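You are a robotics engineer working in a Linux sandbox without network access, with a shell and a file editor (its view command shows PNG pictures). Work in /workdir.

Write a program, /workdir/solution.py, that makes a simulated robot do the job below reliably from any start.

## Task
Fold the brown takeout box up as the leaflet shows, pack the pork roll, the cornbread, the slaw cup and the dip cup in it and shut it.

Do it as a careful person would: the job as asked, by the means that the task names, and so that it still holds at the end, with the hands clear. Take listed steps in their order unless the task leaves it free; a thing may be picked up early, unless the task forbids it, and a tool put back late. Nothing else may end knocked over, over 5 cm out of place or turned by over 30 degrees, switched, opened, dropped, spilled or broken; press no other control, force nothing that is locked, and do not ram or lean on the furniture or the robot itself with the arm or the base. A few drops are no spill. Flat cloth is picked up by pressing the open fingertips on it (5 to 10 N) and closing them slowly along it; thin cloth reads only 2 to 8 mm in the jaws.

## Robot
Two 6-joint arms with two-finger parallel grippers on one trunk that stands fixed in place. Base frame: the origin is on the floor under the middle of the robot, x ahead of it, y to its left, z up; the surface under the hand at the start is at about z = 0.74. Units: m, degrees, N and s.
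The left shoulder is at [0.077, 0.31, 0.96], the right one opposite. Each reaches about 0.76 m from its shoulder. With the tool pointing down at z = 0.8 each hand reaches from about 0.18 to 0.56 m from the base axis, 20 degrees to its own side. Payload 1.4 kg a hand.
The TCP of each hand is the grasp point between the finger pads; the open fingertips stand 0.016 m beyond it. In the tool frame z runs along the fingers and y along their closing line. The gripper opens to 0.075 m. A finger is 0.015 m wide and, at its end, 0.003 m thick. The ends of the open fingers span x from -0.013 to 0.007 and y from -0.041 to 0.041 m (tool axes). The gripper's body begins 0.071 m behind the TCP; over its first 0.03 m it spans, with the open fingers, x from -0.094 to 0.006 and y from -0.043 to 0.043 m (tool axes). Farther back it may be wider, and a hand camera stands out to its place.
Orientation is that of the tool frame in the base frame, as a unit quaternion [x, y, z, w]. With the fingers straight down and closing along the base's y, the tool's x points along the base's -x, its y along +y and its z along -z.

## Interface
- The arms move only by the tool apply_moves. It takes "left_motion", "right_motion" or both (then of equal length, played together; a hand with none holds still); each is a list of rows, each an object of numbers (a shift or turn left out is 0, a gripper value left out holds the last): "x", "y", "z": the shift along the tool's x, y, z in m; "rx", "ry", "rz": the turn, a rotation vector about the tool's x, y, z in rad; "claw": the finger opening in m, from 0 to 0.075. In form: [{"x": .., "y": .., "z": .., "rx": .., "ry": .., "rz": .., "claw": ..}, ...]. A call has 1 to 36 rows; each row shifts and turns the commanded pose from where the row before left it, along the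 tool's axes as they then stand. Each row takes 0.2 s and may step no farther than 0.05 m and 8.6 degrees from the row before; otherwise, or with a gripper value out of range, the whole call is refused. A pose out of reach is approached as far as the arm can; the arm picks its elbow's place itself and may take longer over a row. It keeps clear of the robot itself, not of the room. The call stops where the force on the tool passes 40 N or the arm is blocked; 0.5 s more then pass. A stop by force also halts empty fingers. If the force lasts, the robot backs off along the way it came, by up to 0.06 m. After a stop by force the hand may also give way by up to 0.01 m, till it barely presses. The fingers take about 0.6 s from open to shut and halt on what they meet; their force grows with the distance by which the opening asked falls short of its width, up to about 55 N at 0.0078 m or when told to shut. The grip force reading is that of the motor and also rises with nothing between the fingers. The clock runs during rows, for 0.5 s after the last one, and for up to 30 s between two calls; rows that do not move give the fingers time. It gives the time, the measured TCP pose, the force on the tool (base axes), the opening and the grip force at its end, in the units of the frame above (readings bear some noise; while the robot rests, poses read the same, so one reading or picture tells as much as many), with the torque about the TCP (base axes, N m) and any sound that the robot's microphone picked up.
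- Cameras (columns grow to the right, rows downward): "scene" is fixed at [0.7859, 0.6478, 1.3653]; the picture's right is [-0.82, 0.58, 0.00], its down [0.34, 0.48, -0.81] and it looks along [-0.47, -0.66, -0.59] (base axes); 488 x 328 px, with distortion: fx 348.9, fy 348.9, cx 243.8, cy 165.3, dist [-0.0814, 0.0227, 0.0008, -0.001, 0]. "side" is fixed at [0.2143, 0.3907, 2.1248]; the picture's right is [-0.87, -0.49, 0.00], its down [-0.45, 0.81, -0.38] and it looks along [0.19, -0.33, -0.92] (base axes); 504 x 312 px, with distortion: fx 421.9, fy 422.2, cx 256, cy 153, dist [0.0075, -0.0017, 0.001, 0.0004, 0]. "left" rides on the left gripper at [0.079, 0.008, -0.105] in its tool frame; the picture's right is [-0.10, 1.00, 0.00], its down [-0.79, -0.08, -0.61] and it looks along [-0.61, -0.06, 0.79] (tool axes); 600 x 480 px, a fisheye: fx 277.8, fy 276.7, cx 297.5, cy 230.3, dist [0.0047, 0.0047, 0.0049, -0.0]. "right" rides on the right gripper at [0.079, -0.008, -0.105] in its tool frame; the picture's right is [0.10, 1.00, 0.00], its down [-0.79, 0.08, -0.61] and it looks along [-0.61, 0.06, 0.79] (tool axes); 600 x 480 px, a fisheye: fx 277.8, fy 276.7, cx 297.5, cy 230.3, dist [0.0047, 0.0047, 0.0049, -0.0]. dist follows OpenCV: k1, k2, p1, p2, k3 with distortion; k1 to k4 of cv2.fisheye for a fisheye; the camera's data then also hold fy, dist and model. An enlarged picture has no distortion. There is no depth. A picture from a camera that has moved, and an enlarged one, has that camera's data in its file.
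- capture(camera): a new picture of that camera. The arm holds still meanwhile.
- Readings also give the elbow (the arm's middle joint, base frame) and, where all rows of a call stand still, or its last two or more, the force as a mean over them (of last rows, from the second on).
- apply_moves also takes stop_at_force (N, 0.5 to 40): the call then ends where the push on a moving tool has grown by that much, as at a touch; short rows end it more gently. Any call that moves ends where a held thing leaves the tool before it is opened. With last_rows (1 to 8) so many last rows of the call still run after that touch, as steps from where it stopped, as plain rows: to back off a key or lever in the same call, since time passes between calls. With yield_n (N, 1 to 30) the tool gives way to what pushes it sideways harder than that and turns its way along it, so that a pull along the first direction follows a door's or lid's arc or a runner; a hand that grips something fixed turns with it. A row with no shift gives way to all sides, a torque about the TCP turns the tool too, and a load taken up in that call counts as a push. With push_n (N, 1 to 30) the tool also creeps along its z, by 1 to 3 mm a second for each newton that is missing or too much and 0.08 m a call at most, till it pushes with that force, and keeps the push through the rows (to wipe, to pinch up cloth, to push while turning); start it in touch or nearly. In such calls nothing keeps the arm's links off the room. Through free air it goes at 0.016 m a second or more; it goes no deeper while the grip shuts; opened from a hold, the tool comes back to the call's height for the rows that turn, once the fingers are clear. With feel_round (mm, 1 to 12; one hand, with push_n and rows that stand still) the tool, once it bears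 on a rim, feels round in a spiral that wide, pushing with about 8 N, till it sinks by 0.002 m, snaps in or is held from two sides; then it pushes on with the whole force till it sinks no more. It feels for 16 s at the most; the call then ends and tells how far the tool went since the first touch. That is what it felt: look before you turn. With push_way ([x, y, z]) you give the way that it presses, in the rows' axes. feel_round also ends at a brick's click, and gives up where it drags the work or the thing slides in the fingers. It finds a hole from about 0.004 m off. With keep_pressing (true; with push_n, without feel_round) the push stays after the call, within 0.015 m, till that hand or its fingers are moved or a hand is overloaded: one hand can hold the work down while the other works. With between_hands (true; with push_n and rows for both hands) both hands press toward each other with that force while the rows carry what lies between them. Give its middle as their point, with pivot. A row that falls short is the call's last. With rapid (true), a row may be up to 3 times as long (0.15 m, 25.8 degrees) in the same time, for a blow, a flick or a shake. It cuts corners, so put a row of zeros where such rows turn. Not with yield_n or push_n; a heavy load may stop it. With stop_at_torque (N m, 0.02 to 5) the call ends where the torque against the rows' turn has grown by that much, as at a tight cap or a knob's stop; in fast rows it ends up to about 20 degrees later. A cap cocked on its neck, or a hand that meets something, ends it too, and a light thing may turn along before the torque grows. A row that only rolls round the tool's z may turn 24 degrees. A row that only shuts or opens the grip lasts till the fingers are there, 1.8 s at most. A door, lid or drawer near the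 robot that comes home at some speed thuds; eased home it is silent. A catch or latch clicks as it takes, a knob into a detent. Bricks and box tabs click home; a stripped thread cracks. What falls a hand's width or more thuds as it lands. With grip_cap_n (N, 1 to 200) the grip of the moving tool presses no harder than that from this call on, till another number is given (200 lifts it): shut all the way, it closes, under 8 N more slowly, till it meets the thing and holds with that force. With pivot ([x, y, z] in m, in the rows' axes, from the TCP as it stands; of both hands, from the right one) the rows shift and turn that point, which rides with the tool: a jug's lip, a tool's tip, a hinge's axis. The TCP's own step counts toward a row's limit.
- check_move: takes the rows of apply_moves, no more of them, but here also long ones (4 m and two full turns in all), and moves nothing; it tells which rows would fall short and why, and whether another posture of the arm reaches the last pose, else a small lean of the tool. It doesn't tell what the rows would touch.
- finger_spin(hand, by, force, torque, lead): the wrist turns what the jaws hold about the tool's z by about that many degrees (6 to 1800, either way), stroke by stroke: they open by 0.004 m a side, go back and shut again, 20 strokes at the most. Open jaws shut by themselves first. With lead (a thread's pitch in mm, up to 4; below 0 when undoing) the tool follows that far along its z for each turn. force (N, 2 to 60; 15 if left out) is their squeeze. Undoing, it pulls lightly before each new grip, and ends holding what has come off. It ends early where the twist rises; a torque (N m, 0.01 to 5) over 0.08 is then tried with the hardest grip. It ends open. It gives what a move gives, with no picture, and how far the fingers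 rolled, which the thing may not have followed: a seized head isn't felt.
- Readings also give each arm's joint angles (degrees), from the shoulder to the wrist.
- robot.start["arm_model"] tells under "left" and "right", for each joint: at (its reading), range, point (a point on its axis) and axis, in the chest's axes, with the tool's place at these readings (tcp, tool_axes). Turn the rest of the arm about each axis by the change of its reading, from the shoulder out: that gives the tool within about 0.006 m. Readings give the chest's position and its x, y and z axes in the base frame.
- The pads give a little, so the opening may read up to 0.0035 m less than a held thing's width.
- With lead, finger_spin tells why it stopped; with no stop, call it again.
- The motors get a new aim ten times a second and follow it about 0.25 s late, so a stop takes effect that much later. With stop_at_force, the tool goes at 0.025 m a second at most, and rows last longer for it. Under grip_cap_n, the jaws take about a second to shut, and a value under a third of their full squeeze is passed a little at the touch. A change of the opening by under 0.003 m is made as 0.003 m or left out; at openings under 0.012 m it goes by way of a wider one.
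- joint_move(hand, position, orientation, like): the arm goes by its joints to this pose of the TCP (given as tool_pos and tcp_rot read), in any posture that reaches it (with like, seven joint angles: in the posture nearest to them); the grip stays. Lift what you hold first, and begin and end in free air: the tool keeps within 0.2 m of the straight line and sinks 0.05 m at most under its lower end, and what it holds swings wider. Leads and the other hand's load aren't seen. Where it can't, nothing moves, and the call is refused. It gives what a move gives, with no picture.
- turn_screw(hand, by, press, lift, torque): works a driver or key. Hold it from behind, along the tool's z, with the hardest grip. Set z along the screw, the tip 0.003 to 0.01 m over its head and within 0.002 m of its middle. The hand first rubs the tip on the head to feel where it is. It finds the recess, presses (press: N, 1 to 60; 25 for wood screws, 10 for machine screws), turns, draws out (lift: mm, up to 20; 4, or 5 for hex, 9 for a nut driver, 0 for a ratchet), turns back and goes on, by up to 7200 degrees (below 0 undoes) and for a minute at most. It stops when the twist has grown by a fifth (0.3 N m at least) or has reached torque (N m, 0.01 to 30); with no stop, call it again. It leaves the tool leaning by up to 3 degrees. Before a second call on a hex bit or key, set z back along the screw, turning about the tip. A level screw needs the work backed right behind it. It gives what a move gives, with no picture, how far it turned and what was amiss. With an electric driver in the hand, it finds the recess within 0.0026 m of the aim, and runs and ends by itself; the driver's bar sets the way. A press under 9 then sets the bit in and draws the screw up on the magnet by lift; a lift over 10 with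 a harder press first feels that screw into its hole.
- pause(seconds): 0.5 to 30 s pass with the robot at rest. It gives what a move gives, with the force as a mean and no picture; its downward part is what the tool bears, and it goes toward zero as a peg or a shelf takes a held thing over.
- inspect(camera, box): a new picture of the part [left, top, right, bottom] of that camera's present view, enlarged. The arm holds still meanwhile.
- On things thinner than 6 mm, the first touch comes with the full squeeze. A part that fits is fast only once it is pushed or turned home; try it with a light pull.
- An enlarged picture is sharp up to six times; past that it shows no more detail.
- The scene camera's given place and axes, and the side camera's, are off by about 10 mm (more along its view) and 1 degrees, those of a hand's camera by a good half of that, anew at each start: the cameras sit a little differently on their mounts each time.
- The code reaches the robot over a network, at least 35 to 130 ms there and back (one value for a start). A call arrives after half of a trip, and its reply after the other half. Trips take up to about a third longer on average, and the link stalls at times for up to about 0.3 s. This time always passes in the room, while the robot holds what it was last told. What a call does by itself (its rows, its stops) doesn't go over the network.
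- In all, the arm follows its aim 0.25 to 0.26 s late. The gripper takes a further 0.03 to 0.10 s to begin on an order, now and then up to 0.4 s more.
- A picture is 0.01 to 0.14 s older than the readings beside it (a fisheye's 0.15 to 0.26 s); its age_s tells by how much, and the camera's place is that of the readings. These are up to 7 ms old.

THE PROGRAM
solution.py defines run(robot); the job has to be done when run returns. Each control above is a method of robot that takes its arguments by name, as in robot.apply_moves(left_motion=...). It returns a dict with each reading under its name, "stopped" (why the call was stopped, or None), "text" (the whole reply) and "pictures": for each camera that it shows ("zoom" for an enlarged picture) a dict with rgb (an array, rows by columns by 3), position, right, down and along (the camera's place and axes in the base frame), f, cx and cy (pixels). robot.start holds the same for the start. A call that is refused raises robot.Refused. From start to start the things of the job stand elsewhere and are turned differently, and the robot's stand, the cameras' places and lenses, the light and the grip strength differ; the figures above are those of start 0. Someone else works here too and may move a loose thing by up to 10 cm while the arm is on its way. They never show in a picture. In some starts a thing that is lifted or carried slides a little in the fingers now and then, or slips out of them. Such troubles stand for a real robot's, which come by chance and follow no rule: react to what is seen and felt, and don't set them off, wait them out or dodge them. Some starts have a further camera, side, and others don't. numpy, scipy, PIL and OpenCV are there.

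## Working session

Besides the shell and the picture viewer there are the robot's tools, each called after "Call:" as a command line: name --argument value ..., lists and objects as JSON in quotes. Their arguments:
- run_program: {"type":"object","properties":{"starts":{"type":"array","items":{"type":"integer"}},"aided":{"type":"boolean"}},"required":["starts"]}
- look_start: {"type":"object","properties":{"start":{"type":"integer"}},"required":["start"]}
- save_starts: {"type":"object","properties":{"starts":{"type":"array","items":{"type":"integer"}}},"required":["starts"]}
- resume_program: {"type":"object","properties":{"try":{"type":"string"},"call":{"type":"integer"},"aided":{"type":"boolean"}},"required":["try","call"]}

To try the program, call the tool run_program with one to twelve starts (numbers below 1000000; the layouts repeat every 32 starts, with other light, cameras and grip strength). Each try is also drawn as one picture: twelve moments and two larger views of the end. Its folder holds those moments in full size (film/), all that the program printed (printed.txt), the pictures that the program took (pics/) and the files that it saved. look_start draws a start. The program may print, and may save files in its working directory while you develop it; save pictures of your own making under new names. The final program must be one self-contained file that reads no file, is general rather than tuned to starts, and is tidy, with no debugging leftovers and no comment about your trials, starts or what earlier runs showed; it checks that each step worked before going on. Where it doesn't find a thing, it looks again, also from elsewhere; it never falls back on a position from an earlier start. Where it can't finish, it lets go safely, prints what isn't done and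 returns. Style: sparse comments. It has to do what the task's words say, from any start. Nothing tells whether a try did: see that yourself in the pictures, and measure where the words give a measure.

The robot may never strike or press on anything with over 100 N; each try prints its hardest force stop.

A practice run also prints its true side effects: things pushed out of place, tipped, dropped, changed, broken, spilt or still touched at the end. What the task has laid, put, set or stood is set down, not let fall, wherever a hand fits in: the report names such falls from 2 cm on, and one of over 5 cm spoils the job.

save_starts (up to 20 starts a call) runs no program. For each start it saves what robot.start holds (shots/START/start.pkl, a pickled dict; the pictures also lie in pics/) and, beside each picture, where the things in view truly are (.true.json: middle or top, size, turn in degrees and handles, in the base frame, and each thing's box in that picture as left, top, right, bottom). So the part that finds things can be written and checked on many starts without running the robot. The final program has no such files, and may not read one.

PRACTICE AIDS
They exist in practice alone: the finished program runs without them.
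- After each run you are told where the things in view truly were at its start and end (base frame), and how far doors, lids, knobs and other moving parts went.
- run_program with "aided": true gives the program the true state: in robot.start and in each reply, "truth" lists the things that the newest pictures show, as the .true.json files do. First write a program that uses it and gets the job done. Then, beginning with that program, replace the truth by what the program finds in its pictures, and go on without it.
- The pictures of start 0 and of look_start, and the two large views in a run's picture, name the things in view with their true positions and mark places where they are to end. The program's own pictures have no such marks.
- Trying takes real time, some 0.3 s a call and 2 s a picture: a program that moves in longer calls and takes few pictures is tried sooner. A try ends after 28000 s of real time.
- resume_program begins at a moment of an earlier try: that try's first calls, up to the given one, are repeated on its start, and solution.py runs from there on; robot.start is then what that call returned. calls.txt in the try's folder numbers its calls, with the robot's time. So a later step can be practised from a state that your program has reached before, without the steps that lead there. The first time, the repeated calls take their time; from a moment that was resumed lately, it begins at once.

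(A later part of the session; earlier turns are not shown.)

```bash
cd /workdir; sed -n 381,710p src/e_plan.py
```

```text
    return best


def plan_haul(arms, box, goal, things):
    """How a hand can pull the box to the goal by its locked front wall."""
    boxes = [between(box, goal, share) for share in np.linspace(0, 1, 5)]
    hauls = [Haul(boxes, 'front', vec(0.028, along, 0.003), CHAIN + FRONT_EARS, 0) for along in (0, 0.025, -0.025)]
    plans = [Plan(o.merit - abs(o.sweep.spot[1]) * 6, arm, o) for arm in arms for o in choices(arm, hauls, things, 1)]
    return max(plans, key=lambda p: p.merit, default=NO_PLAN)


def wall_sweep(box, name, along, press=16):
    start, length = box.angles[name], span(name)
    angles = np.linspace(start, 136, max(4, int((136 - start) / 14)))
    touches = [Touch(box.bent({name: a}), name, length - np.interp(a, (15, 25, 45, 100, 125), (0.05, 0.032, 0.019, 0.015, 0.01)), along,
                     np.interp(a - start, (0, 15, 100), (0.5, 1.2, 2.5)), np.interp(a, (30, 65), (3, 0))) for a in angles]
    return Sweep(touches + [Touch(box.bent({name: 146}), name, length - 0.01, along, press)])


def tuck_sweep(box, name, along, top):
    start, length = box.angles[name], span(name)
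    angles = np.r_[np.arange(start, 55, 12), np.linspace(max(65, start), top, int((top - 35) / 17))]
    return Sweep([Touch(box.bent({name: a}), name, length - np.interp(a, (15, 25, 45, 100), (0.042, 0.03, 0.017, 0.013)), along,
                        np.interp(a - start, (0, 15, 100), (0.5, 1.2, 3.5)), np.interp(a, (30, 65), (4.5, 0))) for a in angles])


def lid_touch(box, back, lid, along):
    total = back + lid
    radius = span('lid') - 0.025 / sind(np.clip(total, 20, 65)) - np.interp(lid, (20, 66), (0, 0.035))
    return Touch(box.bent({'back': back, 'lid': lid}), 'lid', radius, along, 1, np.interp(total, (100, 130), (0, -0.5)), lead=np.interp(total, (60, 110), (25, 0.1)))


def lid_sweep(box, along):
    now = box.angles['back'], box.angles['lid']
    states = [now] + [(a, max(now[1], a / 10)) for a in [*np.arange(now[0] + 12, 84, 13), 89]] + [(90, a) for a in (25, 40, 55) if a > now[1] + 4] + [(90, 67)]
    return Sweep([lid_touch(box, *state, along) for state in states], ('lid', 'flap'))


class Cage:
    """One of the open fingers on the lid, that far behind its front edge, and the other before the flap."""

    def __init__(self, box, along, behind, slant, width, push=0.0, press=0.0):
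        O, M = box.bent({'flap': 0}).hinge('flap')
        self.box, self.name, self.width, self.thrust = box, 'flap', width, 0
        self.P = O + M @ vec(sind(slant) * width / 2 - behind, along, cosd(slant) * width / 2 - CARD / 2)
        self.away, self.force, self.inward = -M[:, 2], M @ vec(-push, 0, press), -M[:, 0]
        self.turn = M @ ry(slant - 90)

    def tips(self, Rs):
        return self.P - self.turn[:, 2] * jut(Rs, self.turn[:, 2])[..., None]

    def flaw(self, Rs, tips):
        return 0 * tips[:, 0]


class Tuck(Sweep):
    def __init__(self, box, along):
        rest, width = box.angles['flap'], 0.054

        def cage(back, lid, flap, spare, push, press=0.0):
            slant = np.degrees(np.arccos((0.029 * sind(flap) + CARD / 2) / width))
            behind = width * sind(slant) - 0.029 * cosd(flap) - CARD / 2 - spare
            return Cage(box.bent({'back': back, 'lid': lid + 90 - back, 'flap': flap}), along, behind, slant, width, push, press)

        touches = [cage(90, 67, rest, 0.005, 0), cage(86, 67, rest, 0.001, 0, 0.3)]
        touches += [cage(86, 67, rest + (108 - rest) * f, 0, 4 * f) for f in (0.35, 0.7, 1)] + [cage(86, lid, 108, 0, 4, 0.5) for lid in (72, 78)]
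        touches += [Cage(box.bent({'back': 88, 'lid': lid + 2, 'flap': 93}), along, 0.045, lid + 5, WIDE, 0, press) for lid, press in ((79, 1), (84, 3), (91, 7))]
        super().__init__(touches, ('flap', 'lid') + CHAIN)

    def postures(self, hand, middle):
        pitch, flip = combos(np.arange(-40, 41, 8.0), (1, -1))
        return rx(pitch) @ frame(UP, np.multiply.outer(flip, vec(0, 1, 0)))


class Stop(Touch):
    """Shut fingers pressed on the table against the foot of the back wall."""

    def __init__(self, box, along, force):
        super().__init__(box.bent({'back': 86, 'lid': 71}), 'back', 0.003, along, 0)
        self.force = force

    def flaw(self, Rs, tips):
        return 6 * np.abs((tips - self.P) @ self.away)


def plan_shut(arms, box, things):
    """One hand carries the lid over and then stands behind the box while the other tucks the flap in."""
    def clearest(options, clouds, tuck):
        scores = [option.merit + crowding(ball_gap(*balls, *tuck.balls)) for option, balls in zip(options, clouds)]
        return max(scores), options[np.argmax(scores)]

    best, forces = NO_PLAN, (ZERO, -UP * 8, -UP * 8 - box.R[:, 1] * 3)
    backing = [Sweep([Stop(box, along, force) for force in forces], ('back',) + BACK_EARS) for along in (-0.03, 0, 0.03)]
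    for arm in arms:
        presses = choices(arm, [lid_sweep(box, along) for along in (-0.05, 0, 0.05)], things, 8) if best.merit < 0.7 else []
        tucks = choices(arm.other, [Tuck(box, along) for along in (-0.04, 0, 0.04)], things, 6) if presses else []
        stops = choices(arm, backing, things, 6) if tucks else []
        ends = [arm.joints(o.sweep.touches[-1].tips(o.R), o.R) for o in presses]
        ends = [cloud(arm, q, q) for q in ends]
        for tuck in tucks if stops else []:
            (pressing, press), (stopping, stop) = clearest(presses, ends, tuck), clearest(stops, [o.balls for o in stops], tuck)
            total = min(tuck.merit, pressing, stopping) + 0.1 * (tuck.merit + pressing + stopping - 3)
            if total > best.merit:
                best = Plan(total, arm, (press, tuck, stop))
    return best


def ear_sweep(box, name, lead):
    side = np.sign(box.hinge(name)[1][2, 1])
    angles = np.linspace(box.angles[name], 150, 8)
    return Sweep([Touch(box.bent({name: a}), name, 0.044, -side * 0.012, np.interp(a - angles[0], (0, 30, 150), (0, 0.5, 0.8)), lead=lead) for a in angles])


def upright_sweep(box, name, along):
    angles = np.linspace(box.angles[name], 98, 4)
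    return Sweep([Touch(box.bent({name: a}), name, 0.04, along, force) for a, force in zip(angles, (0, 1, 1.5, 2))])


def pair_job(box, name):
    """The sweeps that would fold this panel, the spots at which the card can be held down meanwhile, and the force for that."""
    def spots(xs, ys):
        return list(box.w(np.c_[(*combos(xs, ys, CARD),)]))

    if name in ('near', 'far'):
        sweep = upright_sweep if max(box.angles[f'{name} {end} ear'] for end in ('front', 'back')) > 40 else wall_sweep
        return [sweep(box, name, a) for a in (-0.03, 0, 0.03)], spots((-0.04, 0.04), (-0.17, -0.13, -0.06, 0, 0.13, 0.2)), 10
    if name in FRONT_EARS + BACK_EARS:
        return [ear_sweep(box, name, lead) for lead in (12, 1)], spots((-0.05, 0.05), (-0.18, -0.12, -0.05, 0.05, 0.12, 0.2)), 8
    if name == 'top':
        return [Rollover(box, a) for a in (-0.02, 0, 0.02)], spots((-0.05, 0, 0.05), (0, 0.03, 0.06)), 10
    if name == 'back':
        boxes = [box] + [box.bent({'back': a, 'lid': a / 10}) for a in (10, 20, 32, 45, 58) if a > box.angles['back'] + 3]
        hauls = [Haul(boxes, wing, vec(0.028, side * a, 0), (wing,), 0.8) for wing, side in (('near wing', 1), ('far wing', -1)) for a in (-0.03, -0.01)]
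        return hauls, spots((-0.05, -0.025, 0.025, 0.05), (0.01,)) + spots((-0.078, 0.078), (0.025,)), 10
    top, ys = (108, (0.17, 0.2, 0.23)) if name == 'flap' else (165, (0.17, 0.2, 0.23, 0.27))
    return [tuck_sweep(box, name, a, top) for a in (-0.02, 0, 0.02)], spots((-0.04, 0, 0.04), ys), 12


LOW, HIGH = 0.02, 0.075


def stations(food, goal, turn):
    """The food at short steps along its way."""
    shares = np.linspace(0, 1, 3 + int(norm(goal.c - food.c) / 0.025))
    return [Food(food.name, *(food.c + (goal.c - food.c) * share)[:2], food.yaw + turn * share) for share in shares]


def heights(arm, stops, tip, R, box, things):
    """How high the food is carried at each stop: low wherever that is free."""
    q = arm.joints(np.array([at.w(tip) for at in stops]) + UP * LOW, np.array([at.R for at in stops]) @ R)
    free = slab_gap(np.array([at.balls()[0] for at in stops]) + UP * LOW, stops[0].balls()[1], box.slabs() + things) > 0.012
    free = np.r_[True, free & (room(arm, q, box, things, (), stops[0].loose) > 0.008), True]
    return np.where(free[:-2] & free[1:-1] & free[2:], LOW, HIGH)


def plan_carry(arms, food, goals, box, things):
    """The hand that best takes the food to one of the goals, with its grip in the food's frame, that goal and the turn on the way."""
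    tips, Rs, flaws = food.grips()

    def merits(arm, at, kinds, width):
        P, Q = at.w(tips[:, kinds]).reshape(-1, 3), (at.R @ Rs[:, kinds]).reshape(-1, 3, 3)
        score = rate(arm, [(P + UP * z, Q, ZERO, box, (), width) for z in (0, 0.025, 0.05)], things).reshape(len(tips), -1)
        return np.where(score > 0.3, score, -np.inf)

    best = NO_PLAN
    for arm in arms:
        take = merits(arm, food, slice(None), food.wide)
        kinds = [k for k in np.argsort(flaws - take.max(0))[:30] if take[:, k].max() - flaws[k] > best.merit]
        for rank, goal in enumerate(goals if kinds else []):
            turns = goal.yaw - food.yaw + food.turns() - food.turns()[:, None]
            swing = azimuth(goal.c - shoulder(arm.name)) - azimuth(food.c - shoulder(arm.name))
            both = np.minimum(take[:, None, kinds], merits(arm, goal, kinds, food.loose)) - flaws[kinds] - np.abs(wrap(turns - swing))[..., None] / 900 - rank / 40
            for i, j, k in zip(*np.unravel_index(np.argsort(-both, None)[:12], both.shape)):
                if both[i, j, k] <= best.merit:
                    break
                tip, R, turn = tips[i, kinds[k]], Rs[i, kinds[k]], swing + wrap(turns[i, j] - swing)
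                stops = stations(food, goal, turn)
                P = np.array([at.w(tip) for at in stops]) + np.outer(heights(arm, stops, tip, R, box, things), UP)
                if rate(arm, [(P, np.array([at.R for at in stops]) @ R, ZERO, box, (), food.loose)], things).min() > 0.3:
                    best = Plan(both[i, j, k], arm, (tip, R, goal, turn))
    return best


def in_view(arm, q, lens, P):
    """Which of the points the hand's camera sees past the hand."""
    eye, axes = arm.camera(q)
    uv = project(lens, (P - eye[:, None]) @ axes) - [lens['cx'], lens['cy']]
    return (norm(uv) < lens['f']) & (uv[..., 1] > 15 - lens['cy']) & (uv[..., 1] < np.maximum(10, np.abs(uv[..., 0]) - 110))


def plan_rest(arm, lens, target, box, things, eyes, other):
    """Where the arm can wait with its camera on the target, out of the fixed cameras' views and of the other arm's way."""
    x, y, z, roll = combos(np.arange(0.2, 0.56, 0.07), np.arange(-0.04, 0.6, 0.07) * SIDE[arm.name], (0.89, 0.95, 1.01, 1.07), np.arange(0, 360, 30))
    tips = np.c_[x, y, z]
    q, lee = arm.solve(tips, frame(target - tips, vec(1, 0.01, 0)) @ rz(roll) @ ry(8))
    q, tips, lee = q[lee > 6], tips[lee > 6], lee[lee > 6]
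    P = np.r_[box.rim()[::12], target + hor(np.arange(0, 360, 30)) * 0.1]
    P = P[norm(P - target) < 0.2]
    centres, radii = bulk(*arm.body(q, WIDE, screen))
    score = merit(lee, np.minimum(room(arm, q, box, things, (), WIDE), guarded(arm, q, WIDE)) / 4) * 2 + 2 * crowding(ball_gap(centres, radii, *other) / 2.2)
    for eye in eyes:
        offsets = centres - np.float32(eye)
        score -= 1.5 * (offsets @ np.float32(unit(P - eye).T) > np.sqrt(norm(offsets) ** 2 - radii ** 2)[..., None]).any(1).mean(1)
    score += in_view(arm, q, lens, P).mean(1) - 1.5 * np.abs(norm(tips - target) - 0.25) - np.abs(q - arm.q).max(1) / 400
    return q[np.argmax(score - 4 * np.maximum(0, 0.16 - SIDE[arm.name] * (tips - target)[:, 1]))]


def plan_views(arm, lens, box, things, count):
    """Unlike postures from which the hand's camera sees much of the blank's outline; from the first ones, card lies behind the fingertips."""
    qs = []
    for spot in box.w([(0, y, 0) for y in (-0.12, -0.04, 0.04, 0.12, 0.2)]):
        Rs = postures(arm.name, spot, (0, 15, 30, 45))
        for back in (0.13, 0.18, 0.24):
            q, lee = arm.solve(spot - Rs @ vec(RANDOM.uniform(-0.6, 0), 0, 1) * back, Rs)
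            qs.append(q[lee > 10])
    q = np.concatenate(qs)
    q = q[in_view(arm, q, lens, box.contour(box.c + 100 * UP)[0][::4]).mean(1) > 0.45]
    q = q[(room(arm, q, box, things, (), WIDE) > 0.03) & (guarded(arm, q, WIDE) > 0.03)]
    if len(q) < count:
        raise Failed(f'the {arm.name} hand can\'t look at the blank')
    (tip, R), eye = arm.pose(q), arm.camera(q)[0]
    rays = tip - eye + R[..., 1] * vec(-0.06, 0.06)[:, None, None]
    hits = np.abs(box.b(eye + rays * ((TABLE - eye[:, 2]) / rays[..., 2])[..., None]) - [0, 0.08, 0])
    backed = ((hits[..., 0] < np.where(hits[..., 1] < 0.2, 0.13, 0.08)) & (hits[..., 1] < 0.24)).sum(0)
    scaled, picks = q / [20, 20, 30, 40, 35, 60], []
    unlike = norm(scaled - scaled.mean(0))
    for k in range(count):
        picks.append(np.argmax(unlike + 10 * backed * (k < 3)))
        unlike = np.min([norm(scaled - scaled[i]) for i in picks], 0)
    tour = [arm.q]
    while picks:
        tour.append(q[picks.pop(np.argmin(np.abs(q[picks] - tour[-1]).max(1)))])
    return tour[1:]


# For each step: the oval of places that suit its hinge, the angle that a nip must give first, the angle that is enough, and where it comes to rest.
Step = namedtuple('Step', 'middle radii nip enough rest')
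STEPS = {
    'near': Step((0.34, -0.05), (0.1, 0.22), 13, 84, 89),
    'far': Step((0.45, -0.08), (0.15, 0.22), 13, 84, 89),
    'far front ear': Step((0.43, 0.03), (0.1, 0.25), 0, 72, 85),
    'near front ear': Step((0.36, 0.05), (0.14, 0.22), 0, 72, 85),
    'far back ear': Step((0.43, -0.14), (0.14, 0.22), 0, 72, 85),
    'near back ear': Step((0.36, -0.1), (0.085, 0.27), 0, 72, 85),
    'top': Step((0.42, 0.07), (0.11, 0.22), 21, 0, 81),
    'pack': Step((0.4, 0.02), (0.1, 0.15), 0, 0, 0),
    'far wing': Step((0.4, -0.14), (0.13, 0.17), 13, 90, 95),
    'near wing': Step((0.32, -0.08), (0.08, 0.17), 13, 90, 95),
    'flap': Step((0.36, -0.18), (0.11, 0.19), 13, 58, 66),
    'back': Step((0.35, -0.1), (0.11, 0.22), 0, 14, 18),
    'shut': Step((0.38, -0.03), (0.08, 0.15), 0, 0, 0),
}
LOCKED = {'front': 90, 'top': 81, 'inner': 98} | dict.fromkeys(FRONT_EARS, 90)


def outcome(step):
    return LOCKED if step == 'top' else {step: STEPS[step].rest} if step in PANELS else {}


def claim(step, box):
    """The slabs that the box, and the fingers that work on it, take up on the table."""
    if step not in PANELS or not STEPS[step].nip:
        return box.shape()
    O, M = box.bent({step: 0}).hinge(step)
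    return box.shape() + [(O + M[:, 0] * span(step), M, vec(0.035, 0.04, 0.02))]


def site(step, box, poses, leaflet, table, foods):
    """For each pose of the box: how far it is from suiting the step, the room left to what can't be moved, and the room to each food."""
    origin, turns, places = box.moved((0, 0, 0)), np.float32(rz(-poses[:, 2])), np.float32(poses * [1, 1, 0])[:, None]
    rule, fixed = STEPS[step], leaflet.slabs()

    def placed(P):
        return np.float32(np.reshape(P, (-1, 3))) @ turns + places

    O, M = origin.bent({step: 0}).hinge(step) if step in PANELS else (origin.c, None)
    rim = origin.rim()[::4]
    moving = CARRIES[OWNER[::4], NAMES.index({'pack': 'front', 'shut': 'back'}.get(step, step))]
    raised = np.r_[rim[moving], rim[rim[:, 2] > TABLE + 0.04]] * [1, 1, 0] + UP * 0.82
    gaps = [slab_gap(placed(rim), 0.015, fixed), slab_gap(placed(O), 0.11 if rule.nip else 0.06, fixed), slab_gap(placed(raised), 0.01, TRUNK[:1]),
            table.inside(placed(origin.w(PANELS['base'][3]))).min(-1) - 0.005]
    if rule.nip:
        gaps.append(table.inside(placed(O + M[:, 0] * 0.071))[:, 0])
    rooms = [slab_gap((np.float32(food.balls()[0]) - places) @ turns.transpose(0, 2, 1), food.balls()[1], claim(step, origin)) for food in foods]
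    return norm((placed(O)[:, 0, :2] - rule.middle) / rule.radii), np.min(gaps, 0), np.reshape(rooms, (-1, len(poses)))


MOVE, ROOMY = 0.6, 0.022


def itinerary(steps, box, leaflet, table, foods):
    """Poses for the box, and for each step the box as it then stands and the cost of doing that step and the later ones from each pose."""
    poses = np.r_[[box.pose], np.c_[(*combos(np.arange(0.25, 0.58, 0.02), np.arange(-0.33, 0.26, 0.02), table.yaw + np.arange(-24, 25, 8)),)]]
    poses = poses[np.r_[True, site('pack', box, poses[1:], leaflet, table, [])[1] > -0.12]]
    boxes = [box]
    for step in steps[:-1]:
        boxes.append(boxes[-1].bent(outcome(step)))
    costs, later = [], 0
    for k in reversed(range(len(steps))):
        far, gap, rooms = site(steps[k], boxes[k], poses, leaflet, table, foods if 'pack' in steps[k:] else [])
        cost = later + far ** 2 * 0.5 + 10 * np.maximum(0, far - 0.9) + 200 * np.maximum(0, 0.008 - gap) + 0.5 * ramp(-rooms, -0.035, -ROOMY).sum(0)
        costs.insert(0, cost + np.abs(wrap(poses[:, 2] - table.yaw)) / 300)
        later = np.minimum(costs[0], costs[0].min() + MOVE)
    return poses, boxes, costs


def shelves(food, claimed, things, table):
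    """Free places for the food within easy reach, the nearest first."""
    x, y, yaw = combos(np.arange(0.2, 0.72, 0.015), np.arange(-0.45, 0.6, 0.015), food.yaw + vec(0, 45, 90, 135) if food.long else food.yaw)
    places = np.c_[x, y, TABLE + 0 * x]
    centres, radii = food.balls()
    centres = np.float32(food.b(centres) @ rz(-yaw) + places[:, None])
    gap = np.min([table.inside(centres).min(-1) - 0.035, slab_gap(centres, radii, claimed) - ROOMY - 0.005, slab_gap(centres, radii, things) - 0.025,
                  slab_gap(centres, radii, TRUNK) - 0.06], 0)
    reach = np.min([norm((places - shoulder(name))[:, :2]) for name in SIDE], 0)
    cost = norm(places - food.c) + 3 * np.maximum(0, reach - 0.52) + 8 * np.maximum(0, 0.02 - gap) + np.abs(yaw - food.yaw) / 3000
    found = []
    for i in np.argsort(cost):
        if gap[i] > 0 and len(found) < 6 and all(norm(places[i] - other.c) > 0.05 for other in found):
            found.append(Food(food.name, x[i], y[i], yaw[i]))
    return found
```

```bash
cd /workdir; cat src/f_cell.py src/h_job.py
```

```text
# How unsure the places of a fixed camera and of a hand's camera are, in metres and radians.
ROUGH, FINE = ((0.012, 0.02), (0.012, 0.07)), ((0.0005, 0.001), (0.002, 0.006))
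REACHES = 0.04, 0.025, 0.015, 0.008, 0.004, 0.002


class Cell:
    """What is known of the things on the table, and the moves and pictures by which it is learnt."""

    def __init__(self, robot):
        self.robot, self.lenses = robot, robot.start['pictures']
        self.arms = Arm(robot, 'right'), Arm(robot, 'left')
        self.arms[0].other, self.arms[1].other = self.arms[::-1]
        self.gains = {name: balance(picture) for name, picture in self.lenses.items()}
        self.fixed = {name: told_pose(picture) for name, picture in self.lenses.items() if name not in SIDE}
        self.box, self.leaflet, self.table = Box(0.4, 0, 180), None, None
        self.foods, self.packed, self.focus = {}, {}, vec(0, 0.05, 0.02)

    def contents(self, box):
        return [Food(name, *box.w(x, y, 0)[:2], box.yaw + turn, TABLE + CARD) for name, (x, y, turn) in self.packed.items()]

    def things(self, but=(), box=None):
        """The slabs that the arms must keep off; till all is surveyed, they are taken generously."""
        slabs = self.leaflet.slabs() if self.leaflet else []
        if not self.table:
            return [(middle, R, half + 0.025) for middle, R, half in slabs] + [(vec(0.5, 0, TABLE), np.eye(3), vec(1, 1, 0.045))]
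        return slabs + [slab for food in [*self.foods.values(), *self.contents(box or self.box)] if food.name not in but for slab in food.slabs()]

    def balls(self, arm):
        return cloud(arm, arm.q, ik(arm.name, *arm.cmd)[0], arm.claw)

    def way_to(self, arm, tip, R, claw=0.0, other=None):
        way = route(arm, arm.q, arm.joints(tip, R), self.box, self.things(), other or self.balls(arm.other), max(claw, arm.claw))
        return np.r_[[arm.q], way]

    def travel(self, arm, tip, R, claw=0.0, way=None):
        if arm.adrift:
            arm.resync()
        arm.shift, arm.bias, arm.burden = ZERO, np.zeros(6), ZERO
        arm.take_stock()
        way = self.way_to(arm, tip, R, claw) if way is None else way
        arm.path([Point(*pose, claw=claw) for pose in thin(arm, way)], step=0.048, turn=8.4, grip_cap_n=200)

    def rest(self, arm, target, others=()):
        other = [np.concatenate(part) for part in zip(bulk(*self.balls(arm.other)), *others)]
        q = plan_rest(arm, self.lenses[arm.name], target, self.box, self.things(), [eye for eye, _ in self.fixed.values()], other)
        self.travel(arm, *arm.pose(q), arm.claw)
        arm.watched = target

    def watch(self, arms=None, target=None):
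        target = self.box.w(self.focus) if target is None else target
        for arm in arms or sorted(self.arms, key=lambda a: -a.pos[2]):
            if arm.watched is None or norm(arm.watched - target) > 0.1:
                self.rest(arm, target)

    def make_way(self, arm, balls):
        if ball_gap(*self.balls(arm), *balls) < 0.06:
            self.rest(arm, self.box.w(self.focus), [bulk(*balls)])

    def clear_for(self, arm, poses):
        """Gets the other arm out of the way of this one's points."""
        q = np.array([arm.joints(*point[:2]) for point in poses])
        self.make_way(arm.other, cloud(arm, q, [loaded(arm.name, a, point[2]) for a, point in zip(q, poses)], WIDE))

    def shot(self, name, doubts=FINE, zoom=None, picture=None):
        """A new picture; of a fixed camera, the part that shows the given points."""
        arm = {arm.name: arm for arm in self.arms}.get(name)
        eye, R = arm.camera(arm.q) if arm else self.fixed[name]
        if zoom is not None and not arm:
            uv, size = project(self.lenses[name], (zoom - eye) @ R), np.array(self.lenses[name]['rgb'].shape[1::-1])
            part = np.r_[np.clip(uv.min(0) - 10, 0, size - 60), np.clip(uv.max(0) + 10, 60, size)]
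            picture = self.robot.inspect(camera=name, box=part.astype(int).tolist())['pictures']['zoom']
        picture = picture or self.robot.capture(camera=name)['pictures'][name]
        balls = [np.concatenate(part) for part in zip(*(a.body(a.q, a.width, screen) for a in self.arms))]
        return Shot(picture, (eye, R), doubts[bool(arm)], self.gains[name], balls, TRUNK)

    def shots(self, P, hands=None):
        return [self.shot(name, zoom=P) for name in [*self.fixed, *(arm.name for arm in hands or self.arms)]]

    def around(self, margin):
        return np.concatenate([self.box.rim() + way * margin for way in (UP, *hor(vec(0, 90, 180, 270)))])

    def find_things(self):
        """Finds the blank and the leaflet roughly, from other places if need be."""
        shots = [self.shot(name, ROUGH, picture=picture) for name, picture in self.lenses.items()]
        for y, turn in ((0.42, 20), (0.22, 0), (0.32, 45), (None, None)):
            box = find_blank(shots)
            self.leaflet = find_leaflet(shots) if box else None
            if self.leaflet:
                self.box = box
                return
            for arm in self.arms if y else ():
                self.travel(arm, vec(0.27, y * SIDE[arm.name], 1.0), rz(-turn * SIDE[arm.name]) @ frame(lean(0, 15), hor(180)), WIDE)
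            shots = [self.shot(name, ROUGH) for name in self.lenses]
        raise Failed('the blank and its leaflet are not to be seen')

    def calibrate(self):
        """Learns each arm's errors from its camera's views of the blank."""
        views, tips = {}, {}
        for arm in self.arms:
            views[arm], seen = [], {1: [], -1: []}
            tour = plan_views(arm, self.lenses[arm.name], self.box, self.things(), 8)
            self.make_way(arm.other, cloud(arm, tour, tour, WIDE))
            for q in tour:
                self.travel(arm, *arm.pose(q), WIDE)
                shot = self.shot(arm.name, ROUGH)
                count = refine(self.box, [shot], REACHES, ZERO)[0]
                if count >= 45:
                    views[arm].append((arm.q, self.box.b(shot.eye), self.box.R.T @ shot.R))
                for side in seen:
                    y = side * (arm.width / 2 + 0.0013)
                    guess, lower = (arm.tip_pixel(shot.lens, y, arm.cal, back) for back in (0, 0.01))
                    uv = find_fingertip(shot, guess, guess - lower)
                    seen[side] += [] if uv is None else [(y, *uv)]
                log('   view', arm.name, q, count, [len(a) for a in seen.values()])  #D
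            tips[arm] = [np.median(found, 0) for found in seen.values() if found]
            if len(views[arm]) < 5 or not tips[arm]:
                raise Failed(f'the {arm.name} camera has seen too little of the blank')
        note('views', views={a.name: views[a] for a in views}, tips={a.name: tips[a] for a in tips}, box=self.box.pose)  #D
        misfit = calibrate(self.arms, self.box, views, tips, self.lenses)
        log('   misfit %.2f' % misfit, self.box.pose * [1000, 1000, 1], *[a.cal / CAL_SIGMA for a in self.arms])  #D
        if misfit > 2:
            raise Failed('the views of the blank disagree')

    def survey(self):
        """Brings the cameras and the arms into one frame and finds all things in it."""
        self.find_things()
        self.calibrate()
        self.watch()
        for name in self.fixed:
            shot = self.shot(name, ROUGH, self.around(0.04))
            count = refine(self.box, [shot], REACHES, ZERO)[0]
            log('   fixed', name, count, (shot.eye - self.fixed[name][0]) * 1000, np.degrees(logm(shot.R @ self.fixed[name][1].T)))  #D
            self.fixed[name] = (shot.eye, shot.R) if count > 50 else None
        self.fixed = {name: pose for name, pose in self.fixed.items() if pose}
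        shots = [self.shot(name) for name in [*self.fixed, *SIDE]]
        locate(self.leaflet, shots, (0.03, 0.03, 5), (0.02, 0.012, 0.008), 1000)
        table = find_table(shots[:len(self.fixed)] or shots, self.box)
        self.find_foods(Food.KINDS, self.box.w(0, -0.36, 0), 0.3)
        table.bear(np.concatenate([self.box.w(PANELS['base'][3]), [self.leaflet.c]] + [food.balls()[0] for food in self.foods.values()]))
        self.table = table

    def spot(self, name, shots, near, spread, floor=TABLE):
        """Looks for one food in the pictures."""
        others = [slab for food in [*self.foods.values(), *self.contents(self.box)] if food.name != name for slab in food.slabs()]
        others += self.leaflet.slabs() + (self.box.shape() if name == 'pork roll' and floor == TABLE else [])
        found = find_food(name, [shot.without(others) for shot in shots], near, spread, self.box.slabs(), floor)
        note('food', name=name, shots=shots, near=near, spread=spread, others=others, floor=floor, found=found, box=self.box, leaflet=self.leaflet)  #D
        found = judge_food(self, name, found, near, spread, floor)  #D
        return found

    def find_foods(self, names, near, spread):
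        """Finds the foods on the table round that place, else further off."""
        names = sorted(names, key=lambda name: name == 'pork roll')
        for shift, wider in ((ZERO, 0), (vec(0, 0.15, 0), 0.1), (vec(0.1, -0.15, 0), 0.2), (vec(-0.1, 0, 0), 0.3)):
            self.watch(target=near + shift)
            shots = self.shots(near + hor(np.arange(0, 360, 45)) * (spread + wider))
            for name in list(names):
                self.foods.pop(name, None)
                found = self.spot(name, shots, near, spread + wider)
                if found:
                    self.foods[name] = found
                    names.remove(name)
            if not names:
                return
        raise Failed(f'the {names[0]} is not to be seen')

    def look(self, turned=(), spread=0.0, hands=None):
        """Fits the box to new pictures: its pose within the spread, and the hinges that may have turned far."""
        if not hands:
            self.watch()
        shots = [shot.without(self.things()) for shot in self.shots(self.around(spread + 0.02), hands)]
        note('look', shots=shots, box=self.box, turned=turned, spread=spread, things=self.things(), still=bool(hands))  #D
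        seen = fit_box(self.box, shots, turned, spread) or fit_box(self.box, shots, turned, 0.13)
        seen = judge(self, seen)  #D
        if not seen:
            raise Failed('the box is not to be made out')

    def glance(self, arm):
        """Checks from close by that the box is where it was, and takes up the arm's small error."""
        shot = self.shot(arm.name).without(self.things())
        note('glance', shots=[shot], box=self.box, things=self.things(), arm=arm.name, tip=arm.pos)  #D
        tip, box = (arm.pos - shot.eye) @ shot.R, self.box.bent({})
        count = refine(box, [shot], (0.008, 0.004, 0.002), ZERO, {name: 2 for name in NAMES if box.angles[name]})[0]
        share, seen = outline_share(box, [shot])
        log('   glance', arm.name, count, '%.2f' % share, seen, (shot.eye + shot.R @ tip - arm.pos) * 1000)  #D
        share = 1  #D
        if seen > 40 and share < 0.3:
            raise Failed('the box has moved')
        if count > 30:
            arm.shift = arm.shift + capped(shot.eye + shot.R @ tip - arm.pos, 0.005)


STAGES = ('near', 'far') + FRONT_EARS + BACK_EARS, ('top',), ('pack',), ('far wing', 'near wing', 'flap'), ('back',), ('shut',)
GOOD, TRIES = 0.55, 6


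def alike(a, b):
    return (norm(a[..., :2] - b[:2]) < 0.035) & (np.abs(wrap(a[..., 2] - b[2])) < 10)


class Job(Hands):
    def __init__(self, robot):
        super().__init__(robot)
        self.tries, self.shunned = dict.fromkeys(STEPS, 0), {step: [] for step in STEPS}
        self.stage, self.clicks, self.locked = 0, 0, False

    def done(self, step):
        angles = self.box.angles
        if step == 'pack':
            return not self.foods
        if step == 'shut':
            return angles['back'] > 80 and angles['back'] + angles['lid'] > 172
        if step == 'top':
            return self.locked and (self.clicks >= 2 or self.tries[step] >= 3)
        return angles[step] >= STEPS[step].enough - 1.5 * max(0, self.tries[step] - 1)

    def left(self):
        now = [step for stage in STAGES[self.stage:self.stage + 1] for step in stage if not self.done(step)]
        return now + [step for stage in STAGES[self.stage + 1:] for step in stage]

    def merit(self, step, box, but=()):
        """How well the hands could do the step with the box there."""
        if step == 'pack':
            return 1.5 - site(step, box, box.pose[None], self.leaflet, self.table, [])[0][0]
        if step == 'shut':
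            return plan_shut(self.arms, box, self.things(but, box)).merit
        nipping = 1
        if box.angles[step] < STEPS[step].nip:
            nipping, box = plan_bite(self.arms, box, step, self.things(but, box)).merit + 0.15, box.bent({step: STEPS[step].nip + 4})
        return nipping if nipping < 0.3 else min(nipping, max([plan.merit for plan in self.pair_plans(box, step, but)[0]], default=-1))

    def in_the_way(self, slabs, room=ROOMY):
        return [name for name, food in self.foods.items() if slab_gap(*food.balls(), slabs) < room]

    def sweeps_over(self, step, box, goal):
        return claim(step, goal) + [slab for share in (0.2, 0.4, 0.6, 0.8) for slab in between(box, goal, share).shape() if norm(goal.c - box.c) > 0.01]

    def suits(self, step, least):
        """Whether the step can be done with the box where it is."""
        gap = site(step, self.box, self.box.pose[None], self.leaflet, self.table, [])[1][0]
        shunned = any(alike(self.box.pose, pose) for pose in self.shunned[step])
        return gap > 0 and not shunned and not self.in_the_way(claim(step, self.box), 0.012) and self.merit(step, self.box) > least

    def choose(self, steps):
        """Where the box should stand for the first step, and all the room that it will need till it is packed."""
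        step, best = steps[0], (-np.inf, 0)
        poses, boxes, costs = itinerary(steps, self.box, self.leaflet, self.table, list(self.foods.values()))
        cost = costs[0] + 3 * np.any([alike(poses, pose) for pose in self.shunned[step]], 0)
        for _ in range(8):
            k = np.argmin(cost)
            goal = self.box.moved(poses[k])
            best = max(best, (self.merit(step, goal, self.in_the_way(self.sweeps_over(step, self.box, goal))), k))
            log('  try', step, poses[k] * [1000, 1000, 1], 'cost %.2f merit %.2f' % (cost[k], best[0]))  #D
            if best[0] > GOOD + 0.05:
                break
            cost[alike(poses, poses[k])] += 2
        if best[0] < 0.25:
            raise Failed(f'there is no place for the step "{step}"')
        k, last, claimed = best[1], self.box, []
        for step, box, cost in list(zip(steps, boxes, costs))[:steps.index('pack') + 1 if 'pack' in steps else 0]:
            k = np.argmin(cost) if claimed and cost[k] > cost.min() + MOVE else k
            claimed.append(self.sweeps_over(step, box.moved(last.pose), box.moved(poses[k])))
            last = box.moved(poses[k])
        return self.box.moved(poses[best[1]]), claimed

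    def shelve(self, name, claimed):
        """Moves a food to a free place within easy reach: if possible, one that the box won't need later either."""
        for count in range(len(claimed), 0, -1):
            goals = shelves(self.foods[name], self.box.shape() + sum(claimed[:count], []), self.things([name]), self.table)
            if goals and plan_carry(self.arms, self.foods[name], goals, self.box, self.things([name])).arm:
                self.carry(name, goals)
                return
        raise Failed(f'there is no room for the {name}')

    def move_box(self, goal):
        for _ in range(4):
            if norm(goal.c - self.box.c) < 0.012 and abs(wrap(goal.yaw - self.box.yaw)) < 4:
                return
            for share in (1, 0.6, 0.35):
                stop, things = between(self.box, goal, share), self.things(self.packed)
                merit, arm, how = plan_haul(self.arms, self.box, stop, things) if self.locked else plan_drag(self.arms, self.box, stop, self.table, things, 10)
                if merit > 0.45:
                    break
            log(' move %.2f' % merit, arm and arm.name, share, self.box.pose * [1000, 1000, 1], goal.pose * [1000, 1000, 1])  #D
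            if merit < 0.1:
                raise Failed('the hands can\'t move the box')
            if self.locked:
                self.haul(how)
            else:
                self.drag(arm, *how, stop, 10)
            self.look(spread=0.03)

    def arrange(self, step):
        """Clears foods away and moves the box till the step can be done."""
        for least in (GOOD, 0.4, 0.25):
            if self.suits(step, least):
                return
            goal, claimed = self.choose(self.left())
            for name in self.in_the_way(claimed[0]) if claimed else ():
                self.shelve(name, claimed)
            self.move_box(goal)

    def places(self, name):
        """Where the food goes in the box: the pork roll along the back, the rest in a row before it."""
        taken = {other: x for other, (x, *_) in self.packed.items()}
        if name == 'pork roll':
            spots = [(0, 0.053)]
        elif name == 'dip cup':
            spots = [((taken['cornbread'] + taken['slaw cup']) / 2, -0.034)]
        else:
            spots = [(x, -0.034) for x in (-0.057, 0.057) if x * taken.get('cornbread', 0) <= 0]
        return [Food(name, *self.box.w(x, y, 0)[:2], self.box.yaw, TABLE + CARD) for x, y in spots]

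    def pack(self):
        for name in [name for name in Food.KINDS if name in self.foods]:
            if plan_carry(self.arms, self.foods[name], self.places(name), self.box, self.things([name])).merit < 0.3:
                self.shelve(name, [[]])
            arm = self.carry(name, self.places(name))
            self.find_packed(name, [arm])

    def find_packed(self, name, hands=None):
        """Looks for the food in the box; tells whether it is there."""
        found = self.spot(name, self.shots(self.box.w(PANELS['base'][3]) * 1, hands), self.box.c, 0.1, TABLE + CARD)
        if found and (np.abs(self.box.b(found.c)[:2]) < 0.075).all():
            self.packed[name] = *self.box.b(found.c)[:2], found.yaw - self.box.yaw
            del self.foods[name]
            log('   packed', name, vec(*self.packed[name]) * [1000, 1000, 1])  #D
        elif hands:
            raise Failed(f'the {name} is not to be seen in the box')
        return name in self.packed

    def do(self, step):
        self.focus = vec(0, 0.2 if self.stage in (3, 4) else 0, 0.02)
        self.arrange(step)
        if step in PANELS:
            self.lift(step)
        if step == 'top':
            self.clicks += self.lock_front()
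            self.locked = self.box.angles['front'] > 80
        else:
            {'pack': self.pack, 'back': self.lift_lid, 'shut': self.shut}.get(step, lambda: self.fold(step))()

    def free_hands(self):
        """Takes the load off both hands and draws them back from whatever they touch."""
        for arm in self.arms:
            arm.bias, arm.burden = np.zeros(6), ZERO
            arm.take_stock()
        for arm in sorted(self.arms, key=lambda a: -a.pos[2]):
            if arm.pos[2] < TABLE + 0.06 or room(arm, arm.q, self.box, self.things(), (), arm.width) < 0.025:
                try:
                    withdraw(arm, min(WIDE, arm.width + 0.02) if arm.width > 0.0015 else None, 4)
                except Failed:
                    continue

    def recover(self, step):
        self.free_hands()
        self.look({'top': CHAIN[:2], 'shut': ['back', 'lid'], 'pack': []}.get(step, [step]), 0.04)
        for name, food in list(self.foods.items()):
            if not (self.locked and self.find_packed(name)) and not self.spot(name, self.shots(food.c + hor(vec(0, 120, 240)) * 0.15), food.c, 0.01):
                self.find_foods([name], food.c, 0.16)

    def work(self):
        while self.stage < len(STAGES):
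            step = next((step for step in STAGES[self.stage] if not self.done(step)), None)
            if not step:
                self.stage += 1
                continue
            checkpoint(self, step)  #D
            self.tries[step] += 1
            if self.tries[step] > TRIES:
                raise Failed(f'the step "{step}" does not succeed')
            if self.tries[step] > 2:
                self.shunned[step].append(self.box.pose)
            try:
                self.do(step)
            except Failed as reason:
                print(f'Trouble at the step "{step}": {reason}')
                self.recover(step)


def run(robot):
    job = Job(robot)
    try:
        job.survey()
        job.work()
    except (Failed, robot.Refused) as reason:
        print(f'Stopped: {reason}. Not done: {", ".join(job.left())}.')
        job.free_hands()
```

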